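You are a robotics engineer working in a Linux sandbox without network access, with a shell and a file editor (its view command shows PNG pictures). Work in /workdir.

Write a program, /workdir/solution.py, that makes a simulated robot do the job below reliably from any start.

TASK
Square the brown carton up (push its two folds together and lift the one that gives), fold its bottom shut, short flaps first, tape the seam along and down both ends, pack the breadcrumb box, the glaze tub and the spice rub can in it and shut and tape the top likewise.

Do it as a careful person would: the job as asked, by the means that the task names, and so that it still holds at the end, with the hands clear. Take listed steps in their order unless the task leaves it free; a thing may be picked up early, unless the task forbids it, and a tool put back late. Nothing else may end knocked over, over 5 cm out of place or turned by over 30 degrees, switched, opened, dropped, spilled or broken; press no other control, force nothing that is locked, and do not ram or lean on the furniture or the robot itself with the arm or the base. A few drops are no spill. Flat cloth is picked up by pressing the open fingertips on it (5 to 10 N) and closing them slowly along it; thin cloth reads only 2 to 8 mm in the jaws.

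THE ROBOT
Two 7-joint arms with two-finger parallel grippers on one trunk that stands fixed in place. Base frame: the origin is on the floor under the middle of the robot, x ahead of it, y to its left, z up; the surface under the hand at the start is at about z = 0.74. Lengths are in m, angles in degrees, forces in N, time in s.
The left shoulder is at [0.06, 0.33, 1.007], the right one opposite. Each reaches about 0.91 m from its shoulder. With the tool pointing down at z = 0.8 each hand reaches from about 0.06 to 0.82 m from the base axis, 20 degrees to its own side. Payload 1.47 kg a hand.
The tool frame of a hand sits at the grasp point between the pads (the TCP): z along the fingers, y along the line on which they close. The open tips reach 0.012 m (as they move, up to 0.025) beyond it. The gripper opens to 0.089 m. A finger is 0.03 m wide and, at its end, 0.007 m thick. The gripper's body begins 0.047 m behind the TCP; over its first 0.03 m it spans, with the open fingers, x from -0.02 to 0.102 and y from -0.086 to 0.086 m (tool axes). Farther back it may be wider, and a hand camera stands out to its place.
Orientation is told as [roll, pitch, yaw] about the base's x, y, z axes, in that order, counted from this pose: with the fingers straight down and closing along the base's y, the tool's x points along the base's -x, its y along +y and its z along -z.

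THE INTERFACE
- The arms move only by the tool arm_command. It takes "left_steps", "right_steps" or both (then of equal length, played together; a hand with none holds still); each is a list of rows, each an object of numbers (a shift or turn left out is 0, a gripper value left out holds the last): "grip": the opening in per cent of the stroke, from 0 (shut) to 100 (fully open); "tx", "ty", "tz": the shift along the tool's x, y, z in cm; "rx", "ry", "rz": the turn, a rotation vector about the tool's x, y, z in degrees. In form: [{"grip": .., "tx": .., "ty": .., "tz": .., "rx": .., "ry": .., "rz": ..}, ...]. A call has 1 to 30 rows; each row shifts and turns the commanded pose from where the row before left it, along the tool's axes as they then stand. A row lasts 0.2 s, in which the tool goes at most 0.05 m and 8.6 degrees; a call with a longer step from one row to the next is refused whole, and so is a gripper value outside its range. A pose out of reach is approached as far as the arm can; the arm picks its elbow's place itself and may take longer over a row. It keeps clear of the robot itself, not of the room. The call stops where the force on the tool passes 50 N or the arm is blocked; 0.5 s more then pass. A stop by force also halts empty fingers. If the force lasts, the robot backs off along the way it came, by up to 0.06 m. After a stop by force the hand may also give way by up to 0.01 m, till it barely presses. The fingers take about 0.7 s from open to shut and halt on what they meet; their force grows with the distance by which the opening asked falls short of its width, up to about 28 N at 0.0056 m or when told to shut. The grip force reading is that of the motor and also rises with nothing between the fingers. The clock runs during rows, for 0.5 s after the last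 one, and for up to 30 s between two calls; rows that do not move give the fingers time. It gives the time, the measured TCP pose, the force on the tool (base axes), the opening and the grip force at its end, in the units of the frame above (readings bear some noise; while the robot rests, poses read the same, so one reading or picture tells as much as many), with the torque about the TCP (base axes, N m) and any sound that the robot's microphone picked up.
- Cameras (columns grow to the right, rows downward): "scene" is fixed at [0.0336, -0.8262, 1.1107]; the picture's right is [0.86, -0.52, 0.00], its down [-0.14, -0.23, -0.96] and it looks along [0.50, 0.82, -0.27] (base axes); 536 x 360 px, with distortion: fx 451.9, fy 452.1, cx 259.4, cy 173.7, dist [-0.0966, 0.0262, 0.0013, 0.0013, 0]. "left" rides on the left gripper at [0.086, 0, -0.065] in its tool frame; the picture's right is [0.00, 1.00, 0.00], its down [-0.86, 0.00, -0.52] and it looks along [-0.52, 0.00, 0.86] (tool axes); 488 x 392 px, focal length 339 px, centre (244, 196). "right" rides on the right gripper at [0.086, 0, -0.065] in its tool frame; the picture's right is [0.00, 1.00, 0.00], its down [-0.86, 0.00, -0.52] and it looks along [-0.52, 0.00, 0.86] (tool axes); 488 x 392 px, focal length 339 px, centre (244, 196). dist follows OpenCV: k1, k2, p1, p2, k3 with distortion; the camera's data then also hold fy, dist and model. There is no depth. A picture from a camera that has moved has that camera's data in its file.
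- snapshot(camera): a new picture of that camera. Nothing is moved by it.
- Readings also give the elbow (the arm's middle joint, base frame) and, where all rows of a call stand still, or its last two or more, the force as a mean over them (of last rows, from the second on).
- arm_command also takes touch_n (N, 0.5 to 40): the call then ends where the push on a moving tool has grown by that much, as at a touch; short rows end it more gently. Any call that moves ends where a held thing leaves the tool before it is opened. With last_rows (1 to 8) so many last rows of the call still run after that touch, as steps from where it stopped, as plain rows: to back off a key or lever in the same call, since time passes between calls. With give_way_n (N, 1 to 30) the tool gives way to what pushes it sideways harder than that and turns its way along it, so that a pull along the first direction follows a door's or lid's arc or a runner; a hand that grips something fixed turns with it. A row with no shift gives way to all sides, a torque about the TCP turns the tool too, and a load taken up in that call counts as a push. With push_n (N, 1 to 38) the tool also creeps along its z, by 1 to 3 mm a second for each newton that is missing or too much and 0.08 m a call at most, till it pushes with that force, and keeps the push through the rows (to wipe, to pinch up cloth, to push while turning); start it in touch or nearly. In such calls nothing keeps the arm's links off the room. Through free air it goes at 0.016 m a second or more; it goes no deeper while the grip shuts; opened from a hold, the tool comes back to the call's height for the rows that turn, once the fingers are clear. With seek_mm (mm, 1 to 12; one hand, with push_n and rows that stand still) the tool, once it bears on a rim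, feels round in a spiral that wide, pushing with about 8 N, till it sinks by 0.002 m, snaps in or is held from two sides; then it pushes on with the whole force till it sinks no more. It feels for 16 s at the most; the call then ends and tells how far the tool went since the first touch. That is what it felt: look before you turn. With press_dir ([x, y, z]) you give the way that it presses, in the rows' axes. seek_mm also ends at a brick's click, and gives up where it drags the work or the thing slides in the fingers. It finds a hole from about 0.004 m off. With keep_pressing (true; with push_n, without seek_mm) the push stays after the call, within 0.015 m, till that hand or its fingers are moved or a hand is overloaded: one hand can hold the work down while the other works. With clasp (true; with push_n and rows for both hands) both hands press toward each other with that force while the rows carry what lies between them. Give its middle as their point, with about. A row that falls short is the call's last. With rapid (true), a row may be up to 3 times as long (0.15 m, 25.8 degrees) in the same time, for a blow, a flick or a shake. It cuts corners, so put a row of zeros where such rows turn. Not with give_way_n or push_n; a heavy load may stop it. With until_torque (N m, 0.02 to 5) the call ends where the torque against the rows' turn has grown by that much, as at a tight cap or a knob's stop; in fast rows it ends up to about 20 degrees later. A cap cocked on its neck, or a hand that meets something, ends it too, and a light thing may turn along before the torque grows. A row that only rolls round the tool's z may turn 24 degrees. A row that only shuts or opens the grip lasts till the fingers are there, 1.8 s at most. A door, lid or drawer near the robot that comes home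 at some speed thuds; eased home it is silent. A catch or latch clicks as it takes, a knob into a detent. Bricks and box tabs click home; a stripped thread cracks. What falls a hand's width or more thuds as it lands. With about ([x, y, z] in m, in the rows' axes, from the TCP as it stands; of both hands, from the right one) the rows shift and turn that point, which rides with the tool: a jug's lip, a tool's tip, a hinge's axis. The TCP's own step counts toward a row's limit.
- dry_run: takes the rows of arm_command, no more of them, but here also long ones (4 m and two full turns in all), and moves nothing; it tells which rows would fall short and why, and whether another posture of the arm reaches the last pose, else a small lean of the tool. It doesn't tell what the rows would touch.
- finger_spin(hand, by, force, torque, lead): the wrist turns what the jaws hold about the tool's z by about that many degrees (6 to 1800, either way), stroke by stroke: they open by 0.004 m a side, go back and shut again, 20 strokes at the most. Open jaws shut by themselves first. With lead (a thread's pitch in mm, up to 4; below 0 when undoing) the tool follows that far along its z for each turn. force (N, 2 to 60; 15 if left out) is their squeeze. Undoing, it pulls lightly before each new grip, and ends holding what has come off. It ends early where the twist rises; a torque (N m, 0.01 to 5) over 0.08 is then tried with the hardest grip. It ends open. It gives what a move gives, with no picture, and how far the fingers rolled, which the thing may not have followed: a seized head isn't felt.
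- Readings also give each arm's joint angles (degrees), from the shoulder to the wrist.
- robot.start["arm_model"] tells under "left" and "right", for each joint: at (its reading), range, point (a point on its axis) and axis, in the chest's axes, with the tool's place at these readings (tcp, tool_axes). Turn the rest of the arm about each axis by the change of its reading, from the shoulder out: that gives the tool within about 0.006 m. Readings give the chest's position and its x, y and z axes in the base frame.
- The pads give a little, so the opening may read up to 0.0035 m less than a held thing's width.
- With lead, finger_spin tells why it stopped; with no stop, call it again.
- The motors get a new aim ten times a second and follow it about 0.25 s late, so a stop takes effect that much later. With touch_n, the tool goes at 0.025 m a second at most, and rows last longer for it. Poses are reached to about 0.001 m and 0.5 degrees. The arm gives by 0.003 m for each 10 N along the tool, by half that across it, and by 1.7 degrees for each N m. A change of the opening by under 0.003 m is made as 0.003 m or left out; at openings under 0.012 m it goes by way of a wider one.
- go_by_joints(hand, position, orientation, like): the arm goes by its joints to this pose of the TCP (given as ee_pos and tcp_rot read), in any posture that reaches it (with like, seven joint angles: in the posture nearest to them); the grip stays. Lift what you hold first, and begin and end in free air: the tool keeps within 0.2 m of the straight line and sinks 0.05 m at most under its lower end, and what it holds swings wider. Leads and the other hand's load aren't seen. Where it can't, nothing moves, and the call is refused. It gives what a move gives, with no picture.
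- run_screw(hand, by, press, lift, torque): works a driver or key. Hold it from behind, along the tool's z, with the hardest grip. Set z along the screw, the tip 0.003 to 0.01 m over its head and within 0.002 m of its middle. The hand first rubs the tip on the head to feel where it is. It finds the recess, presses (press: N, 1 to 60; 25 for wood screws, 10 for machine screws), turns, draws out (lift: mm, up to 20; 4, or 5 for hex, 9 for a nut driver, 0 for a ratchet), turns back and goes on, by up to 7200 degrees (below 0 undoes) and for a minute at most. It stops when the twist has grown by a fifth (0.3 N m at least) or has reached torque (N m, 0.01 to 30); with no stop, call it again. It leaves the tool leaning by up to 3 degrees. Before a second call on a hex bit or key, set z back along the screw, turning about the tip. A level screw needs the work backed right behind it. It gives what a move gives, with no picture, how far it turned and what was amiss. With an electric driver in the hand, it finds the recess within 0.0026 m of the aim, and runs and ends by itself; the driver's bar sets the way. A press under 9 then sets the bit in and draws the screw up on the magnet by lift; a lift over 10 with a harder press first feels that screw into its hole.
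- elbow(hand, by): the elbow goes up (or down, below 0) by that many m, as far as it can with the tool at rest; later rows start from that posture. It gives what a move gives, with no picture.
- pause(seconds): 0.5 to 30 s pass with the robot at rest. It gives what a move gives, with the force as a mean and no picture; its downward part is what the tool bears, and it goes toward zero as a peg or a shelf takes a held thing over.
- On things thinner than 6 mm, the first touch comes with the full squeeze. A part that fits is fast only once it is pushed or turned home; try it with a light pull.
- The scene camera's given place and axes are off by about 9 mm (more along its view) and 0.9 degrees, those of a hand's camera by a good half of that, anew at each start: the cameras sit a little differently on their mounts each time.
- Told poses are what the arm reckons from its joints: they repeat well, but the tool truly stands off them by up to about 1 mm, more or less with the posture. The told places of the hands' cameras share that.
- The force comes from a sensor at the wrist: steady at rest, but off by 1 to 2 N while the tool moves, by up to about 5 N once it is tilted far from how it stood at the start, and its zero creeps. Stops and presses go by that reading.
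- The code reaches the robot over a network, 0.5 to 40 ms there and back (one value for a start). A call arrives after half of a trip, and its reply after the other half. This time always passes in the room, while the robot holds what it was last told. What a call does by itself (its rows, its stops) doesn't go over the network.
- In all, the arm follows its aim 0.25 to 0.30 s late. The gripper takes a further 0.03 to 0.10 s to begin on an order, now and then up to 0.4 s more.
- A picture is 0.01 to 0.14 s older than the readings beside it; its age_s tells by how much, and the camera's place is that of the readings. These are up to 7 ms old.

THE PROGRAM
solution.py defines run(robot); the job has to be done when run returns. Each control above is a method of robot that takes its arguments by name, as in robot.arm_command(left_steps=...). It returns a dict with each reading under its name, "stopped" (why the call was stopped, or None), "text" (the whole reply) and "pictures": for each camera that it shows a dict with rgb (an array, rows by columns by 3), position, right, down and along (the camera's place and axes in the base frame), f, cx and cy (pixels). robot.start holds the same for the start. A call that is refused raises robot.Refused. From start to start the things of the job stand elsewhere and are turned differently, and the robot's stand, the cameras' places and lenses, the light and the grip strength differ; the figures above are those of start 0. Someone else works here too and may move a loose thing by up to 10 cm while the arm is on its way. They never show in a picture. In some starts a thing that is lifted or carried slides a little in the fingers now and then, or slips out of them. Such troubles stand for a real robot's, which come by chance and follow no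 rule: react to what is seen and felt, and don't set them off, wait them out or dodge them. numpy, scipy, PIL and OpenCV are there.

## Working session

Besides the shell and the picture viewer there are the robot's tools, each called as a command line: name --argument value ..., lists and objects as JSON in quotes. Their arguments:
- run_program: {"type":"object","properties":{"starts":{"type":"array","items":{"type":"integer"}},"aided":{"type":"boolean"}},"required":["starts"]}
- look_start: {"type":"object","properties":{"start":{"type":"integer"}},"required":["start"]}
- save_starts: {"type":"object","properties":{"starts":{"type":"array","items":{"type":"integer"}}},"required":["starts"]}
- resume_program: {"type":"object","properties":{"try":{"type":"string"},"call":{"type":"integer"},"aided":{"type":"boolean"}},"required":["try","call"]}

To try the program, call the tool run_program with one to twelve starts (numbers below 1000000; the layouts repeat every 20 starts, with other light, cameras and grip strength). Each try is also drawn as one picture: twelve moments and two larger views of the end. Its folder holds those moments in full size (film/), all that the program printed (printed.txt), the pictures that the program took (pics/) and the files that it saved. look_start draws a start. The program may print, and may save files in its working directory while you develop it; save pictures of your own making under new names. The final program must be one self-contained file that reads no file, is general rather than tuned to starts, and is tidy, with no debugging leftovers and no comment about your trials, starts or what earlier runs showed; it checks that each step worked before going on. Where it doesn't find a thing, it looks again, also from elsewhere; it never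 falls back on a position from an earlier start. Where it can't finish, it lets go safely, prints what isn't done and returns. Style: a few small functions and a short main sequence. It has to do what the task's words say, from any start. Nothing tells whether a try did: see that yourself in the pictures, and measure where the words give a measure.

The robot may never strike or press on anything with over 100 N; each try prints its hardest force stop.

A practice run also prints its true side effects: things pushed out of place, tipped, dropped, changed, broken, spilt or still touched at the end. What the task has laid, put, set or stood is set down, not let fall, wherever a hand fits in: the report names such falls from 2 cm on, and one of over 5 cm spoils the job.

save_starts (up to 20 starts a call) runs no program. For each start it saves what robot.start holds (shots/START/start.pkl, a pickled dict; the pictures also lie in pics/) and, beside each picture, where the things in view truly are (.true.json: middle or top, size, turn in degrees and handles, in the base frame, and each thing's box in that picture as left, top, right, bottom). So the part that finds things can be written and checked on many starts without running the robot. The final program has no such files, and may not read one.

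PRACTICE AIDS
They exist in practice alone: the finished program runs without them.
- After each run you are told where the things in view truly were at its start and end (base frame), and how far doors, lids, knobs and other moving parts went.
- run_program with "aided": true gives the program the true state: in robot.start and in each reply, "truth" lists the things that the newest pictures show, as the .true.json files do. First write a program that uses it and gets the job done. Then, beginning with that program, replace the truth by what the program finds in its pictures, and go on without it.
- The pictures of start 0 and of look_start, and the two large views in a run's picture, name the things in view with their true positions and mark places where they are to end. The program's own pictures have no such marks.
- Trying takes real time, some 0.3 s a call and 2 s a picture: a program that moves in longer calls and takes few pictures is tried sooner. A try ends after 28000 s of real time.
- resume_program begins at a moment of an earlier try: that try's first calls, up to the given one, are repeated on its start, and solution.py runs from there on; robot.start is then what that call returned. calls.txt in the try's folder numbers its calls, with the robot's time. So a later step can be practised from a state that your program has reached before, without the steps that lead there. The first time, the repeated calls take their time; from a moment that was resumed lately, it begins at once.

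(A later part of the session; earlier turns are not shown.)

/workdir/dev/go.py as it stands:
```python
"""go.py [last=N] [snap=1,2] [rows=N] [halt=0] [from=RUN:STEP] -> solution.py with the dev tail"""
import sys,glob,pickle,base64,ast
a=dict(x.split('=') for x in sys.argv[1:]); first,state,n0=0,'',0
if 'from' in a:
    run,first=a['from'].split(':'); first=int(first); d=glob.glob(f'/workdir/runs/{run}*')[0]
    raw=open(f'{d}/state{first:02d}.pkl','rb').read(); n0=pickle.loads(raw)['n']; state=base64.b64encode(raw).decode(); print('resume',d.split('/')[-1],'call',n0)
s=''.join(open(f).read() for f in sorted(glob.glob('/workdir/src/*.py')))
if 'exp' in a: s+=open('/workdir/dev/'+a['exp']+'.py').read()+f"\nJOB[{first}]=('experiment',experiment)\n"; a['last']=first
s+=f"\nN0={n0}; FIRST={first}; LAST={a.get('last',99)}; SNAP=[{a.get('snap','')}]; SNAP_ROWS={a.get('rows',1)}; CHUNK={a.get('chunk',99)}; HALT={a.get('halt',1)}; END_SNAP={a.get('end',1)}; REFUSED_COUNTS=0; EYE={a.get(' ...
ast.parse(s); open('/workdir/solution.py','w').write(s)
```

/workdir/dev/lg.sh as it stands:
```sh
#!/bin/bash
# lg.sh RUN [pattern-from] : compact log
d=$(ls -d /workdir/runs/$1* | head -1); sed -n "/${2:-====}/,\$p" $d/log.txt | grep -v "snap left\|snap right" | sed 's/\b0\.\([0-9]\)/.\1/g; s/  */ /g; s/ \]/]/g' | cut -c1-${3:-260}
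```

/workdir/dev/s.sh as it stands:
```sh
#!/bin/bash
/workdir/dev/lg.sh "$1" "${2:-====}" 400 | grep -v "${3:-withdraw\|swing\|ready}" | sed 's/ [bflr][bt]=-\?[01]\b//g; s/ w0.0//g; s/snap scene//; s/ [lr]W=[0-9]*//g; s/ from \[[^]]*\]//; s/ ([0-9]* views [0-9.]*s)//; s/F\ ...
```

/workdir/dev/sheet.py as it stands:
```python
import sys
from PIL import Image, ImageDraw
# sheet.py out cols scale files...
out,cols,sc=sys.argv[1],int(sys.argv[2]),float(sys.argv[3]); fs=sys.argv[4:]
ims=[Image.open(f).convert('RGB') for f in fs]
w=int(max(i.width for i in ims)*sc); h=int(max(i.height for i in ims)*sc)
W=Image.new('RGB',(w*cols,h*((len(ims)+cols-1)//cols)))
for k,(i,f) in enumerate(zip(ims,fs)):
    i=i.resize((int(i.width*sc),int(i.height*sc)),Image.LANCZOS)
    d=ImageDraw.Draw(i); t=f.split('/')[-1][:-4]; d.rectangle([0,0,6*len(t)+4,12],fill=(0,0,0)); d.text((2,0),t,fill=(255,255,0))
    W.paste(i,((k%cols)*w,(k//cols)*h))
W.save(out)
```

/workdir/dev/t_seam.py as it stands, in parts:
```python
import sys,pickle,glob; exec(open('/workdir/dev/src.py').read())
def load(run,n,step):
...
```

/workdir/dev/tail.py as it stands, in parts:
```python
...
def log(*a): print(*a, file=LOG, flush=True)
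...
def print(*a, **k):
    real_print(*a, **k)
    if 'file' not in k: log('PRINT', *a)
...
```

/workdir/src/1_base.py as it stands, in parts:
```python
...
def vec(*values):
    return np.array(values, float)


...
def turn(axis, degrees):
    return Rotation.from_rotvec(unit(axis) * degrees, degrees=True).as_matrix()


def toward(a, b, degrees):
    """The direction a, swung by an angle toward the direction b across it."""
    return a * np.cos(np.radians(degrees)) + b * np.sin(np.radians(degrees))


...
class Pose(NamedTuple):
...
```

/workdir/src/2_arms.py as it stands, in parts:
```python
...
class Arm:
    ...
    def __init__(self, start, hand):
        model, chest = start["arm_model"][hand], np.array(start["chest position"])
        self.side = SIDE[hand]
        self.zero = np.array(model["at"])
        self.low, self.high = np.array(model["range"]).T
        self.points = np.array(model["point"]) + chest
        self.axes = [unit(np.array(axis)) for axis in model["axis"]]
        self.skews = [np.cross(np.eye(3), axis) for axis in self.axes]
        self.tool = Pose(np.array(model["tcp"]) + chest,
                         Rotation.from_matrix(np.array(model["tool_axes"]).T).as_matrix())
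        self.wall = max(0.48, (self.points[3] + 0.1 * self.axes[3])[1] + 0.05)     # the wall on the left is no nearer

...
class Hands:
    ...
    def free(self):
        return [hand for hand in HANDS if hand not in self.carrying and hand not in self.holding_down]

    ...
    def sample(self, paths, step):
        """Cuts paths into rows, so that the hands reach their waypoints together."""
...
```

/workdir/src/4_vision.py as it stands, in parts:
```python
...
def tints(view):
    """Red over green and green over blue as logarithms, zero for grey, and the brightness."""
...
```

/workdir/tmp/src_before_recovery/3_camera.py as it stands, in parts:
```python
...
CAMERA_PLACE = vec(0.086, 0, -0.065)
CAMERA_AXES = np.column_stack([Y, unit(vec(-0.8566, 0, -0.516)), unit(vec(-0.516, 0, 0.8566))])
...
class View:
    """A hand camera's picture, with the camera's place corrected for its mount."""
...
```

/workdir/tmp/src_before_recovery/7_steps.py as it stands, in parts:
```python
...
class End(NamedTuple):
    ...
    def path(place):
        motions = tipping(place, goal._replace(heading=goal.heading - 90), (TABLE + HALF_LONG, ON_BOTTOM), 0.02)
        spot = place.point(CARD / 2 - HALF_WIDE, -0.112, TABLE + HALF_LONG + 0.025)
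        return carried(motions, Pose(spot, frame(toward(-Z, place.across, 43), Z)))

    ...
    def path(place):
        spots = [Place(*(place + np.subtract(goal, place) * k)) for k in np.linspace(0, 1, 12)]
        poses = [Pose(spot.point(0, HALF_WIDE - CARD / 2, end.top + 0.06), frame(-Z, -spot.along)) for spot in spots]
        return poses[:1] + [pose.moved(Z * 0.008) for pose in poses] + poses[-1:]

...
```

```bash
cd /workdir; ls runs/057_start28/ | head -80 | tr '\n' ' '
```

```text
calls.txt film film.png fit06.jpg fit06.pkl fit07.jpg fit07.pkl fit08.jpg fit08.pkl fit09.jpg fit09.pkl fit10.jpg fit10.pkl fit11.jpg fit11.pkl fit12.jpg fit12.pkl fit13.jpg fit13.pkl fit14.jpg fit14.pkl fit15.jpg fit15.pkl fit16.jpg fit16.pkl fit17.jpg fit17.pkl fit18.jpg fit18.pkl fit19.jpg fit19.pkl fit20.jpg fit20.pkl fit21.jpg fit21.pkl fit22.jpg fit22.pkl fit23.pkl fit24.jpg fit24.pkl fit25.jpg fit25.pkl fit26.jpg fit26.pkl fit27.jpg fit27.pkl fit28.jpg fit28.pkl fit29.pkl fit30.jpg fit30.pkl fit31.jpg fit31.pkl fit32.jpg fit32.pkl fit33.jpg fit33.pkl fit34.jpg fit34.pkl fit35.pkl fit36.jpg fit36.pkl fit37.jpg fit37.pkl fit38.jpg fit38.pkl fit39.jpg fit39.pkl fit40.jpg fit40.pkl fit41.pkl fit42.jpg fit42.pkl fit43.jpg fit43.pkl fit44.jpg fit44.pkl fit45.jpg fit45.pkl fit46.jpg 8:- gun (bbox frame u=nose,v=roll side; lies plate down): handle v=-.017,u -.153..-.02, 22mm wide; roll c (.04,.0095) r.053; roller c (.1415,-.05) r.012; blade tip ~roller+(-.011,+.024). weighs 4.2N. grip at u=-.036, z=.
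```

```bash
cd /workdir; python3 dev/go.py from=057_start28:6 last=6 snap=6 eye=4 shows=0; grep -n "^14[0-9] \|^15[0-9] " runs/057_start28/calls.txt | cut -c1-100 | head -5; dev/s.sh 057_start27 "==== 10" | head -12; dev/s.sh 057_start26 "==== 11" | head -40
```

```text
resume 057_start28 call 136
140:140 229.1 s snapshot
141:141 230.3 s arm_command
142:142 230.3 s snapshot
143:143 232.4 s arm_command
144:144 233.2 s arm_command
==== 10 spread the top's long flaps (after call 273)
 FIT#44 spread_long_flaps>approach>still_there carton[0/1] .97 [ .346 -.116 -89.456] TRUE mid=[ .347 -.116 .792] yaw=-90.0 tilt=90 bb=90 bW=92 lb=90 rb=90
280 472.9 spread_long_flaps>approach l6 r6 touch_n=5 |L [.29 -.114 .915] |R [.397 -.116 .872] F[.7 .2 1.] STOP stopped in row 6 (right hand): the force on the tool changed by as much as was asked; the
281 476.0 spread_long_flaps>approach>find>views_from l9 r9 |L [.418 .029 1.08] |R [.419 -.33 1.078] 
282 481.8 spread_long_flaps>approach>find>views_from hand=left |L [.295 .017 1.177] q[-2 -34 46 106 4 86 104] |R [.419 -.329 1.078] 
284 483.3 spread_long_flaps>approach>find>views_from l4 |L [.421 .03 1.176] |R [.419 -.329 1.078] 
285 486.2 spread_long_flaps>approach>find>views_from hand=right |L [.42 .029 1.176] |R [.295 -.248 1.177] q[-11 -61 18 129 9 88 65]
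 FIT#45 spread_long_flaps>approach>find>identify carton[0/1] .92 [ .346 -.115 -89.896] TRUE mid=[ .346 -.116 .792] yaw=-90.0 tilt=90 bW=92 lb=90 rb=90
 FIT#46 spread_long_flaps>approach>still_there carton[0/1] .97 [ .346 -.116 -89.724] TRUE mid=[ .346 -.116 .792] yaw=-90.0 tilt=90 bb=90 bW=92 lb=90 rb=90
293 505.1 spread_long_flaps>approach l6 r6 touch_n=5 |L [.288 -.115 .916] |R [.394 -.115 .872] STOP stopped in row 6 (right hand): the force on the tool changed by as much as was asked; the commanded 
294 508.3 spread_long_flaps>approach>find>views_from l9 r9 |L [.418 .03 1.081] |R [.421 -.33 1.08] 
295 514.0 spread_long_flaps>approach>find>views_from hand=left |L [.294 .016 1.177] q[-2 -33 46 106 4 86 105] |R [.421 -.33 1.08] 
==== 11 pack the breadcrumb box (after call 336)
 FIT#49 pack>approach>still_there breadcrumb box[0/1] .98 [ .472 .235 -6.485] TRUE [.473, .236, .76] yaw=-7.0 tilt=0
341 577.3 pack>approach l5 touch_n=5 |L [.467 .235 .788] w75.2 STRAIN6 q[-4 6 15 151 -16 10 20] |R [.42 -.33 1.176] 
 FIT#50 pack>approach>still_there breadcrumb box[0/1] .98 [ .472 .235 -6.803] TRUE [.473, .236, .76] yaw=-7.0 tilt=0
343 579.1 pack>take>shift l1 |L [.467 .235 .788] w51.2 STRAIN6 q[-4 6 15 151 -16 10 20] |R [.42 -.33 1.176] 
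344 582.5 pack l30 |L [.454 .128 .987] |R [.42 -.33 1.176] F[1. .2 -1.] STOP stopped in row 15 (left hand): the held thing left the tool; the commanded pose is now the measured one heard: thud
PRINT Broke off: a thing slipped out of the left hand.
 FIT#51 pack>find>identify carton[0/1] .95 [ .419 -.128 -89.173] TRUE mid=[ .418 -.127 .792] yaw=-90.0 tilt=90 bt=-21 bW=92 ft=-22 lb=90 rb=90
!!!! Trouble('the right arm has no posture for its next path') 
355 mid=[ .418 -.127 .792] yaw=-90.0 tilt=90 bb=90 bt=-21 bW=92 fb=90 ft=-22 lb=90 rb=90
PRINT Trying to pack the breadcrumb box: the right arm has no posture for its next path.
==== 11 pack the breadcrumb box (after call 356)
 FIT#52 pack>approach>still_there breadcrumb box[0/1] .00 [ .261 .254 -5.717] TRUE [.46, .144, .76] yaw=-49.0 tilt=0
360 608.1 pack>approach>find>views_from l6 |L [.467 .236 1.079] w75.2 |R [.42 -.328 1.177] 
361 610.7 pack>approach>find>views_from hand=left |L [.424 .172 1.156] w75.2 q[-18 -27 48 111 -18 83 91] |R [.42 -.328 1.177] F[.7 .2 -1.]
 REFUSED go_by_joints pack>approach>find>views_from it found no way there; nothing moved
363 612.4 pack>approach>find>views_from hand=right |L [.424 .172 1.156] w75.2 |R [.421 -.112 1.177] q[28 -4 13 87 -17 102 94]
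 REFUSED go_by_joints pack>approach>find>views_from it found no way there; nothing moved
 REFUSED go_by_joints pack>approach>find>views_from it found no way there; nothing moved
 REFUSED go_by_joints pack>approach>find>views_from it found no way there; nothing moved
!!!! Trouble('the right arm has no posture for its next path') 
364 mid=[ .418 -.127 .792] yaw=-90.0 tilt=90 bb=90 bt=-21 bW=92 fb=90 ft=-22 lb=90 rb=90
PRINT Trying to pack the breadcrumb box: the right arm has no posture for its next path.
==== 11 pack the breadcrumb box (after call 365)
 FIT#53 pack>approach>still_there breadcrumb box[0/1] .00 [ .26 .262 -6.383] TRUE [.46, .144, .76] yaw=-49.0 tilt=0
369 622.9 pack>approach>find>views_from l6 |L [.467 .236 1.08] w75.2 |R [.42 -.33 1.176] 
370 625.5 pack>approach>find>views_from hand=left |L [.424 .172 1.157] w75.2 q[-11 -24 44 111 -21 85 94] |R [.42 -.331 1.176] F[.8 .2 -1.3]
372 628.1 pack>approach>find>views_from hand=right |L [.424 .172 1.157] w75.2 |R [.421 -.113 1.177] q[28 -2 17 86 -23 105 96]
 REFUSED go_by_joints pack>approach>find>views_from it found no way there; nothing moved
 REFUSED go_by_joints pack>approach>find>views_from it found no way there; nothing moved
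 REFUSED go_by_joints pack>approach>find>views_from it found no way there; nothing moved
 REFUSED go_by_joints pack>approach>find>views_from it found no way there; nothing moved
!!!! Trouble('the right arm has no posture for its next path') 
373 mid=[ .418 -.127 .792] yaw=-90.0 tilt=90 bb=90 bt=-21 bW=92 fb=90 ft=-22 lb=90 rb=90
PRINT Trying to pack the breadcrumb box: the right arm has no posture for its next path.
==== 11 pack the breadcrumb box (after call 374)
 FIT#54 pack>approach>still_there breadcrumb box[0/1] .00 [ .26 .269 -7.26] TRUE [.46, .144, .76] yaw=-49.0 tilt=0
378 638.4 pack>approach>find>views_from l6 |L [.467 .236 1.079] w75.2 |R [.421 -.33 1.177] F[1.1 .1 -1.]
379 641.1 pack>approach>find>views_from hand=left |L [.424 .172 1.157] w75.2 q[-6 -22 41 110 -24 86 95] |R [.421 -.33 1.177] 
381 642.9 pack>approach>find>views_from hand=right |L [.424 .172 1.157] w75.2 |R [.421 -.113 1.176] q[27 -2 18 86 -23 105 96]
```

resume_program --try "057_start28" --call 136 --aided true

```text
start 28: the program ran to its end; ended at 353 s after 100 calls; force stops 0; side effects: none; picture: runs/058_start28/film.png
truly, at the start (base frame, m): brown carton middle [0.36, -0.031, 0.742], turned -67.0 degrees; breadcrumb box middle [0.497, 0.169, 0.76], turned 166.0 degrees; brown carton inside top [0.319, -0.048, 0.818], turned -67.0 degrees; glaze tub middle [0.51, 0.288, 0.761], turned 110.0 degrees; spice rub can middle [0.377, 0.236, 0.758], turned 2.0 degrees; brown carton back top flap middle [0.499, -0.135, 0.751], turned to 0.0 degrees (shut 90.0, open 0.0); brown carton right top flap middle [0.507, -0.164, 0.744], turned to -0.0 degrees (shut 90.0, open 0.0); brown carton back wall middle [0.417, -0.169, 0.751], turned to 178.0 degrees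 (shut 90.0, open 0.0); brown carton right wall middle [0.429, -0.197, 0.744], turned to 2.0 degrees (shut 90.0, open 0.0); brown carton front top flap middle [0.442, 0.004, 0.742], turned to 0.0 degrees (shut 90.0, open 0.0); carton leaflet middle [0.718, -0.013, 0.873], turned -91.0 degrees; brown carton left top flap middle [0.427, 0.03, 0.748], turned to 0.0 degrees (shut 90.0, open 0.0); brown carton left wall middle [0.348, -0.003, 0.748], turned to 2.0 degrees (shut 90.0, open 0.0); brown carton back bottom flap middle [0.335, -0.203, 0.751], turned to 0.0 degrees (shut 90.0, open 0.0); brown carton right bottom flap middle [0.351, -0.229, 0.744], turned to -0.0 degrees (shut 90.0, open 0.0); brown carton front bottom flap middle [0.278, -0.065, 0.742], turned to 0.0 degrees (shut 90.0, open 0.0)
truly, at the end (base frame, m): brown carton middle [0.393, -0.017, 0.866], turned -161.0 degrees; breadcrumb box middle [0.497, 0.169, 0.76], turned 166.0 degrees; brown carton inside top [0.418, -0.089, 0.911], turned -161.0 degrees; glaze tub middle [0.51, 0.288, 0.761], turned 110.0 degrees; spice rub can middle [0.377, 0.236, 0.758], turned 2.0 degrees; brown carton front bottom flap middle [0.405, -0.053, 0.917], turned to 90.3 degrees (shut 90.0, open 0.0); brown carton back bottom flap middle [0.425, -0.128, 0.917], turned to 90.1 degrees (shut 90.0, open 0.0); brown carton right bottom flap middle [0.351, -0.115, 0.913], turned to 90.0 degrees (shut 90.0, open 0.0); brown carton left bottom flap middle [0.479, -0.066, 0.913], turned to 90.0 degrees (shut 90.0, open 0.0); brown carton back wall middle [0.438, -0.164, 0.866], turned to 92.5 degrees (shut 90.0, open 0.0); brown carton right wall middle [0.314, -0.126, 0.866], turned to 87.5 degrees (shut 90.0, open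 0.0); brown carton left wall middle [0.516, -0.055, 0.866], turned to 87.5 degrees (shut 90.0, open 0.0); brown carton front top flap middle [0.393, -0.017, 0.778], turned to -0.0 degrees (shut 90.0, open 0.0); brown carton right top flap middle [0.314, -0.126, 0.782], turned to -0.0 degrees (shut 90.0, open 0.0); brown carton back top flap middle [0.438, -0.164, 0.778], turned to 0.7 degrees (shut 90.0, open 0.0)
truly, parts that move: brown carton back top flap turns from 90 (shut) to 0 (open) degrees: 0 at the start, 0 to 3.1 on the way, 0.7 at the end; brown carton right top flap turns from 90 (shut) to 0 (open) degrees: -0 at the start, -0 to -0 on the way, -0 at the end; brown carton back wall turns from 90 (shut) to 0 (open) degrees: 178 at the start, 45 to 178 on the way, 92.5 at the end; brown carton right wall turns from 90 (shut) to 0 (open) degrees: 2 at the start, 2 to 135 on the way, 87.5 at the end; brown carton front top flap turns from 90 (shut) to 0 (open) degrees: 0 at the start, -1.6 to 0.9 on the way, -0 at the end; brown carton left top flap turns from 90 (shut) to 0 (open) degrees: 0 at the start, 0 to 0 on the way, 0 at the end; brown carton left wall turns from 90 (shut) to 0 (open) degrees: 2 at the start, 2 to 135.1 on the way, 87.5 at the end; brown carton back bottom flap turns from 90 (shut) to 0 (open) degrees: 0 at the start, -2 to 90.3 on the way, 90.1 at the end
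```

```bash
cd /workdir; grep -h "ROLLER\|INHAND\|SEAM" runs/058_start28/log.txt | grep -v "lay_gun\|steady" | sed 's/ |L.*|R [^F]*F/ F/; s/tape>tape>run_gun//; s/  */ /g; s/heard: //; s/, //g; s/right=/r/' | cut -c1-120 | awk '!/>press/ || NR%3==0' | head -50; sed -n '/^159 /,/^182 /p' runs/057_start28/log.txt | sed 's/ |R.*ROLLER/ /; s/tape>tape>run_gun//; s/  */ /g' | cut -d' ' -f1,5- | sed -n '1p;8p;16,24p'
```

```text
 SEAM#3 0.241 [ 0.41 -0.093 -161.722] from [ 0.409 -0.089 -163.922] TRUE mid=[ 0.411 -0.092 0.866] yaw=-162.0 tilt=90 bb
 INHAND [ 37. -17. 2.] 15.0 4 T [-0.08 -0.14 0. ]
161 257.8 r22 F[-0.8 -1.1 -3.3] w22.1 ROLLER -137 60 e95
 INHAND [ 37. -17. 4.] 158.0 94 T [0.16 0.12 0.08]
163 259.6 r6 F[-1.2 0. -3.6] w22.1 ROLLER -136 -52 e95
 INHAND [ 38. -17. 4.] 156.0 94 T [0.16 0.09 0.08]
167 262.0 >press r1 F[-1. -0.3 -3.6] w22.1 ROLLER -123 -51 e95
170 264.4 >press r1 F[3.3 1.3 -2.9] w22.1 ROLLER -118 -53 e93
173 266.8 >press r1 F[4. 1.4 -3. ] w22.8 ROLLER -115 -52 e93
176 269.1 >press r1 F[4.3 2. -3.3] w22.8 ROLLER -112 -52 e93
179 271.5 >press r1 F[4.4 1.7 -3.1] w23.6 ROLLER -109 -52 e93
182 273.8 >press r1 F[4.6 1.8 -3. ] w24.0 ROLLER -107 -52 e93
183 277.6 r16 F[-1.3 -0.1 -3.7] w22.1 ROLLER -92 22 e95 riprip
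 INHAND [ 39. -17. 3.] 164.0 94 T [0.18 0.06 0.08]
185 278.4 >press r1 F[-1.5 -0.1 -3.5] w22.1 ROLLER -93 19 e95
188 280.8 >press r1 F[-0.7 -0.1 2.6] w22.1 ROLLER -92 15 e95
189 284.6 r16 F[-0.6 0.3 6.6] w22.1 ROLLER -31 15 e90 riprip
 INHAND [ 38. -17. 3.] 116.0 93 T [0.17 0.13 0.31]
 INHAND [ 38. -17. 2.] 123.0 93 T [0.18 0.1 0.18]
 INHAND [ 38. -17. 2.] 121.0 93 T [0.2 0.21 0.15]
 INHAND [ 38. -17. 2.] 124.0 92 T [0.17 0.15 0.15]
203 300.2 >press r1 F[-0.8 -0.1 2.3] w22.1 ROLLER -30 15 e90
205 307.6 r30 F[-0.9 0.4 13.7] w22.3 ROLLER 39 11 e66 ripripriprip
 INHAND [ 36. -19. 1.] 17.0 90 T [ 0.15 0.02 -0.71]
207 314.2 r30 F[-1.4 0. -3.5] w22.1 ROLLER 125 5 e45 ripriprip
 INHAND [ 36. -18. 1.] 17.0 89 T [0.06 0.19 0.26]
209 316.1 r6 F[-1.4 -0.2 -3.4] w22.1 ROLLER 134 -14 e45
 INHAND [ 36. -17. 1.] 17.0 89 T [0.05 0.22 0.26]
212 317.7 >press r1 F[-1.3 -0.1 -3.6] w22.1 ROLLER 124 -14 e45
215 320.0 >press r1 F[-6.1 -1.2 -2.2] w22.3 ROLLER 117 -15 e46
218 322.4 >press r1 F[-7. -2. -1.7] w22.8 ROLLER 114 -16 e46
219 326.0 r15 F[-8.1 -2.6 -0.4] w22.8 ROLLER 114 -56 e54 ripsnap
 INHAND [ 36. -16. -0.] 16.0 89 T [0.04 0.05 0.75]
221 327.4 >shift r4 F[-1.2 -0.3 -3.5] w22.1 ROLLER 144 -56 e53
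 INHAND [ 37. -17. 0.] 16.0 89 T [0.06 0.17 0.23]
223 331.0 r15 F[-1.3 0.1 -3.3] w22.1 ROLLER -82 59 e79
 INHAND [ 37. -17. 1.] 12.0 89 T [0.14 0.14 0.14]
 INHAND [ 41. -18. 8.] 15.0 11 T [-0.04 -0.11 -0. ]
159 [0.329 -0.115 0.939] F[0.8 0.5 16.1] w74.4 -137 60 e94
166 |L [0.327 -0.115 0.939] F[-2. 0.7 16.2] w74.8 -118 -52 e93
174 |L [0.327 -0.115 0.939] F[-2.8 0.1 16. ] w74.8 -111 -52 e93
175 [0.329 -0.115 0.94 ] F[1.1 0.6 16. ] w73.2 -97 22 e95 heard: rip, rip
176 |L [0.329 -0.115 0.94 ] F[1.2 0.7 16. ] w73.2 -98 19 e95
177 |L [0.329 -0.115 0.94 ] F[1. 0.6 16. ] w73.2 -97 17 e95
178 |L [0.329 -0.115 0.94 ] F[1.2 0.5 15.9] w73.2 -97 16 e95
179 |L [0.329 -0.115 0.94 ] F[1.2 0.7 16.2] w73.2 -96 16 e95
180 [0.329 -0.115 0.94 ] F[1.1 0.6 15.7] w73.2 -31 16 e90
181 |L [0.329 -0.115 0.94 ] F[1. 0.6 15.9] w73.2 -30 47 e90
182 [0.329 -0.115 0.94 ] F[0.8 0.9 16.2] w73.2 -80 61 e80 heard: snap
```

```bash
cd /workdir; ls runs/058_start28/pics | grep png | tr '\n' ' '; python3 dev/sheet.py tmp/a.png 3 0.8 $(ls runs/058_start28/pics/*right.png | sed -n '3,6p;13p;17p'); ls runs/058_start28/pics/*right.png | sed -n '3,6p;13p;17p'
```

```text
165_scene.png 169_left.png 171_left.png 182_left.png 185_right.png 188_right.png 191_right.png 193_right.png 195_right.png 217_right.png 223_right.png 225_right.png 227_right.png 231_right.png 240_right.png 243_right.png 245_right.png 255_right.png 257_right.png 260_right.png 262_right.png 268_left.png 272_right.png 273_scene.png runs/058_start28/pics/191_right.png
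runs/058_start28/pics/193_right.png
runs/058_start28/pics/195_right.png
runs/058_start28/pics/217_right.png
runs/058_start28/pics/245_right.png
runs/058_start28/pics/262_right.png
```

View /workdir/tmp/a.png

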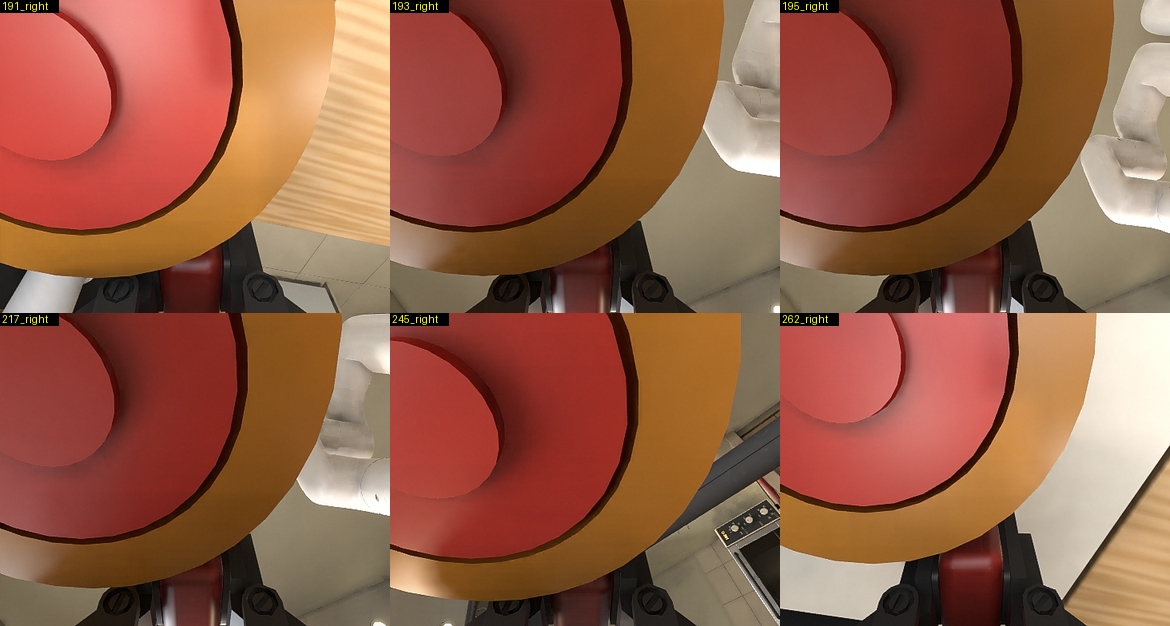

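```bash
cd /workdir; cat dev/src.py; cat > tmp/t_sag.py <<'E'
import sys,glob,json,re,pickle; sys.path.insert(0,'dev')
exec(open('dev/src.py').read())
from PIL import Image
def load(f,mount):
    j=json.load(open(f.replace('.png','.json'))); pic=dict(rgb=np.array(Image.open(f).convert('RGB')),position=np.array(j['position']),right=j['right'],down=j['down'],along=j['along'],f=j['f'],cx=j['cx'],cy=j['cy'])
    v=View('right',pic,mount); told=np.array([pic[k] for k in ('right','down','along')]).T; R=told@CAMERA_AXES.T
    return v,Pose(pic['position']-R@CAMERA_PLACE,R)
def slip(before,after,tool,free=(1,1)):
    face=np.array([[vec(0.073,-0.0275,-0.025)+r*toward(Y,-X,a) for r in np.arange(0.022,0.047,0.0005)] for a in range(-10,125,5)])
    def redness(view):
        a,b,_=tints(view); return cv2.GaussianBlur(np.clip(a-b,-0.1,0.3),(0,0),2)
    old,new=redness(before),redness(after); want=before.sample(old,tool.p+face@tool.R.T)
    def misfit(angle,shift): return np.abs(before.sample(new,tool.p+(face@turn(Y,angle).T+X*shift)@tool.R.T)-want).mean()
    return min((misfit(a,s),a,s) for a in np.arange(-30,15,.5) for s in (np.arange(-.01,.01,.0005) if free[1] else [0]))
d=sys.argv[1]; mount=pickle.load(open(d+'/state06.pkl','rb'))['scene']['mounts']['right'] if glob.glob(d+'/state06.pkl') else np.zeros(6)
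fs=sorted(glob.glob(d+'/pics/*right.png'))[int(sys.argv[2]):]; tr=[l.strip()[7:40] for l in open(d+'/log.txt') if 'INHAND' in l]
ref,tool=load(fs[0],mount)
for f,t in zip(fs[1:],tr):
    v,_=load(f,mount); print(f[-14:],np.round(slip(ref,v,tool),4),np.round(slip(ref,v,tool,(1,0)),4)[:2],t)
E
python3 -c "
import json;print(json.load(open('/workdir/runs/058_start28/pics/191_right.json')))" | cut -c1-400; python3 tmp/t_sag.py runs/058_start28 1
```

```text
import sys,glob,pickle,warnings; warnings.simplefilter('ignore')
sys.path.insert(0,'/workdir/dev')
for f in sorted(glob.glob('/workdir/src/*.py')): exec(compile(open(f).read(),f,'exec'))
np.set_printoptions(precision=3,suppress=True,linewidth=200)
START=pickle.load(open('/workdir/shots/0/start.pkl','rb'))
{'position': [0.5346, -0.4584, 1.0641], 'right': [0.255, -0.9669, 0.0012], 'down': [-0.8229, -0.2164, 0.5253], 'along': [-0.5078, -0.135, -0.8509], 'f': 339.0, 'cx': 244.0, 'cy': 196.0, 'age_s': 0.041}
/191_right.png [  0.023 -13.5    -0.007] [ 0.023 -5.5  ] [ 37. -17.   2.] 15.0 4 T [-0.08 
/193_right.png [  0.023 -11.5    -0.004] [ 0.025 -6.5  ] [ 37. -17.   4.] 158.0 94 T [0.16
/195_right.png [  0.021 -11.     -0.004] [ 0.023 -6.5  ] [ 38. -17.   4.] 156.0 94 T [0.16
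/217_right.png [ 0.018 -8.    -0.001] [ 0.018 -7.   ] [ 39. -17.   3.] 164.0 94 T [0.18
/223_right.png [ 0.018 -7.    -0.001] [ 0.018 -6.   ] [ 38. -17.   3.] 116.0 93 T [0.17
/225_right.png [ 0.018 -7.    -0.001] [ 0.018 -6.   ] [ 38. -17.   2.] 123.0 93 T [0.18
/227_right.png [ 0.018 -7.    -0.001] [ 0.019 -6.   ] [ 38. -17.   2.] 121.0 93 T [0.2 
/231_right.png [ 0.019 -8.    -0.003] [ 0.02 -5.5 ] [ 38. -17.   2.] 124.0 92 T [0.17
/240_right.png [  0.035 -11.     -0.01 ] [ 0.042 -0.5  ] [ 36. -19.   1.] 17.0 90 T [ 0.15
/243_right.png [ 0.016 -6.5   -0.007] [0.02 0.  ] [ 36. -18.   1.] 17.0 89 T [0.06 
/245_right.png [ 0.016 -7.    -0.007] [0.02 0.  ] [ 36. -17.   1.] 17.0 89 T [0.05 
/255_right.png [0.007 6.    0.005] [0.009 1.5  ] [ 36. -16.  -0.] 16.0 89 T [0.04 
/257_right.png [ 0.013 -3.    -0.004] [0.015 0.5  ] [ 37. -17.   0.] 16.0 89 T [0.06 
/260_right.png [ 0.019 -2.5   -0.003] [0.022 0.5  ] [ 37. -17.   1.] 12.0 89 T [0.14 
/262_right.png [  0.016 -10.      0.008] [  0.019 -20.5  ] [ 41. -18.   8.] 15.0 11 T [-0.04
```

```bash
cd /workdir; sed -i 's/(face@turn(Y,angle).T+X\*shift)/((face-Z*PZ)@turn(Y,angle).T+Z*PZ+X*shift)/; s/np.round(slip(ref,v,tool),4),//; s/np.round(slip(ref,v,tool,(1,0)),4)\[:2\]/[(globals().update(PZ=z),slip(ref,v,tool,(1,0))[1])[1].item() for z in (.01,.02,.03)]/' tmp/t_sag.py; python3 tmp/t_sag.py runs/058_start28 1 | cut -c1-80; ls runs/056*/pics/*right.png | wc -l; grep -c INHAND runs/056*/log.txt
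```

```text
/191_right.png [-4.5, -4.0, -3.5] [ 37. -17.   2.] 15.0 4 T [-0.08 
/193_right.png [-5.5, -5.0, -4.0] [ 37. -17.   4.] 158.0 94 T [0.16
/195_right.png [-5.5, -4.5, -4.0] [ 38. -17.   4.] 156.0 94 T [0.16
/217_right.png [-6.0, -5.0, -4.5] [ 39. -17.   3.] 164.0 94 T [0.18
/223_right.png [-5.0, -4.5, -4.0] [ 38. -17.   3.] 116.0 93 T [0.17
/225_right.png [-5.0, -4.5, -4.0] [ 38. -17.   2.] 123.0 93 T [0.18
/227_right.png [-5.0, -4.5, -4.0] [ 38. -17.   2.] 121.0 93 T [0.2 
/231_right.png [-4.5, -4.0, -3.5] [ 38. -17.   2.] 124.0 92 T [0.17
/240_right.png [-0.5, -0.5, -0.5] [ 36. -19.   1.] 17.0 90 T [ 0.15
/243_right.png [0.0, 0.0, 0.0] [ 36. -18.   1.] 17.0 89 T [0.06 
/245_right.png [0.0, 0.0, 0.0] [ 36. -17.   1.] 17.0 89 T [0.05 
/255_right.png [1.5, 1.0, 1.0] [ 36. -16.  -0.] 16.0 89 T [0.04 
/257_right.png [0.5, 0.5, 0.5] [ 37. -17.   0.] 16.0 89 T [0.06 
/260_right.png [0.5, 0.5, 0.5] [ 37. -17.   1.] 12.0 89 T [0.14 
/262_right.png [-16.5, -13.5, -11.5] [ 41. -18.   8.] 15.0 11 T [-0.04
25
22
```

```bash
cd /workdir; sed -i 's/for z in (.01,.02,.03)/for z in (.025,)/' tmp/t_sag.py; d=$(ls -d runs/056*); grep -n "snap\|INHAND" $d/log.txt | head -8 | cut -c1-100; python3 tmp/t_sag.py $d 1 | cut -c1-70 | awk 'NR%2==1'
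```

```text
5:129 snap right
9:132 snap right
10:   INHAND taken [ 34. -17.   1.] -1.0 0 T [-0.16  0.01  0.1 ] grip 28.1
12:134 snap right
13:   INHAND 3cm [ 34. -17.   1.] -1.0 1 T [-0.13 -0.33  0.01] grip 28.6
15:136 snap right
16:   INHAND wait [ 33. -17.   1.] 0.0 0 T [-0.17 -0.34  0.  ] grip 28.1
18:138 snap right
/163_right.png [0.0] taken [ 34. -17.   1.] -1.0 0 T [
/167_right.png [0.0] wait [ 33. -17.   1.] 0.0 0 T [-0
/171_right.png [-0.5] wait [ 34. -17.   1.] 0.0 0 T [-0
/176_right.png [-0.5] 8cm [ 34. -17.   1.] 0.0 0 T [-0.
/185_right.png [-0.5] taken [ 35. -17.   1.] 0.0 0 T [-
/190_right.png [-0.5] wait [ 35. -17.   1.] 0.0 0 T [-0
/194_right.png [-0.5] wait [ 36. -17.   1.] 0.0 0 T [-0
/198_right.png [-0.5] 8cm [ 35. -17.   1.] 0.0 0 T [-0.
/207_right.png [-30.0] taken [ 36. -17.   1.] 0.0 0 T [-
/212_right.png [-2.0] wait [ 36. -17.   1.] 0.0 1 T [-0
/216_right.png [-2.0] wait [ 38. -17.   1.] 0.0 1 T [-0
```

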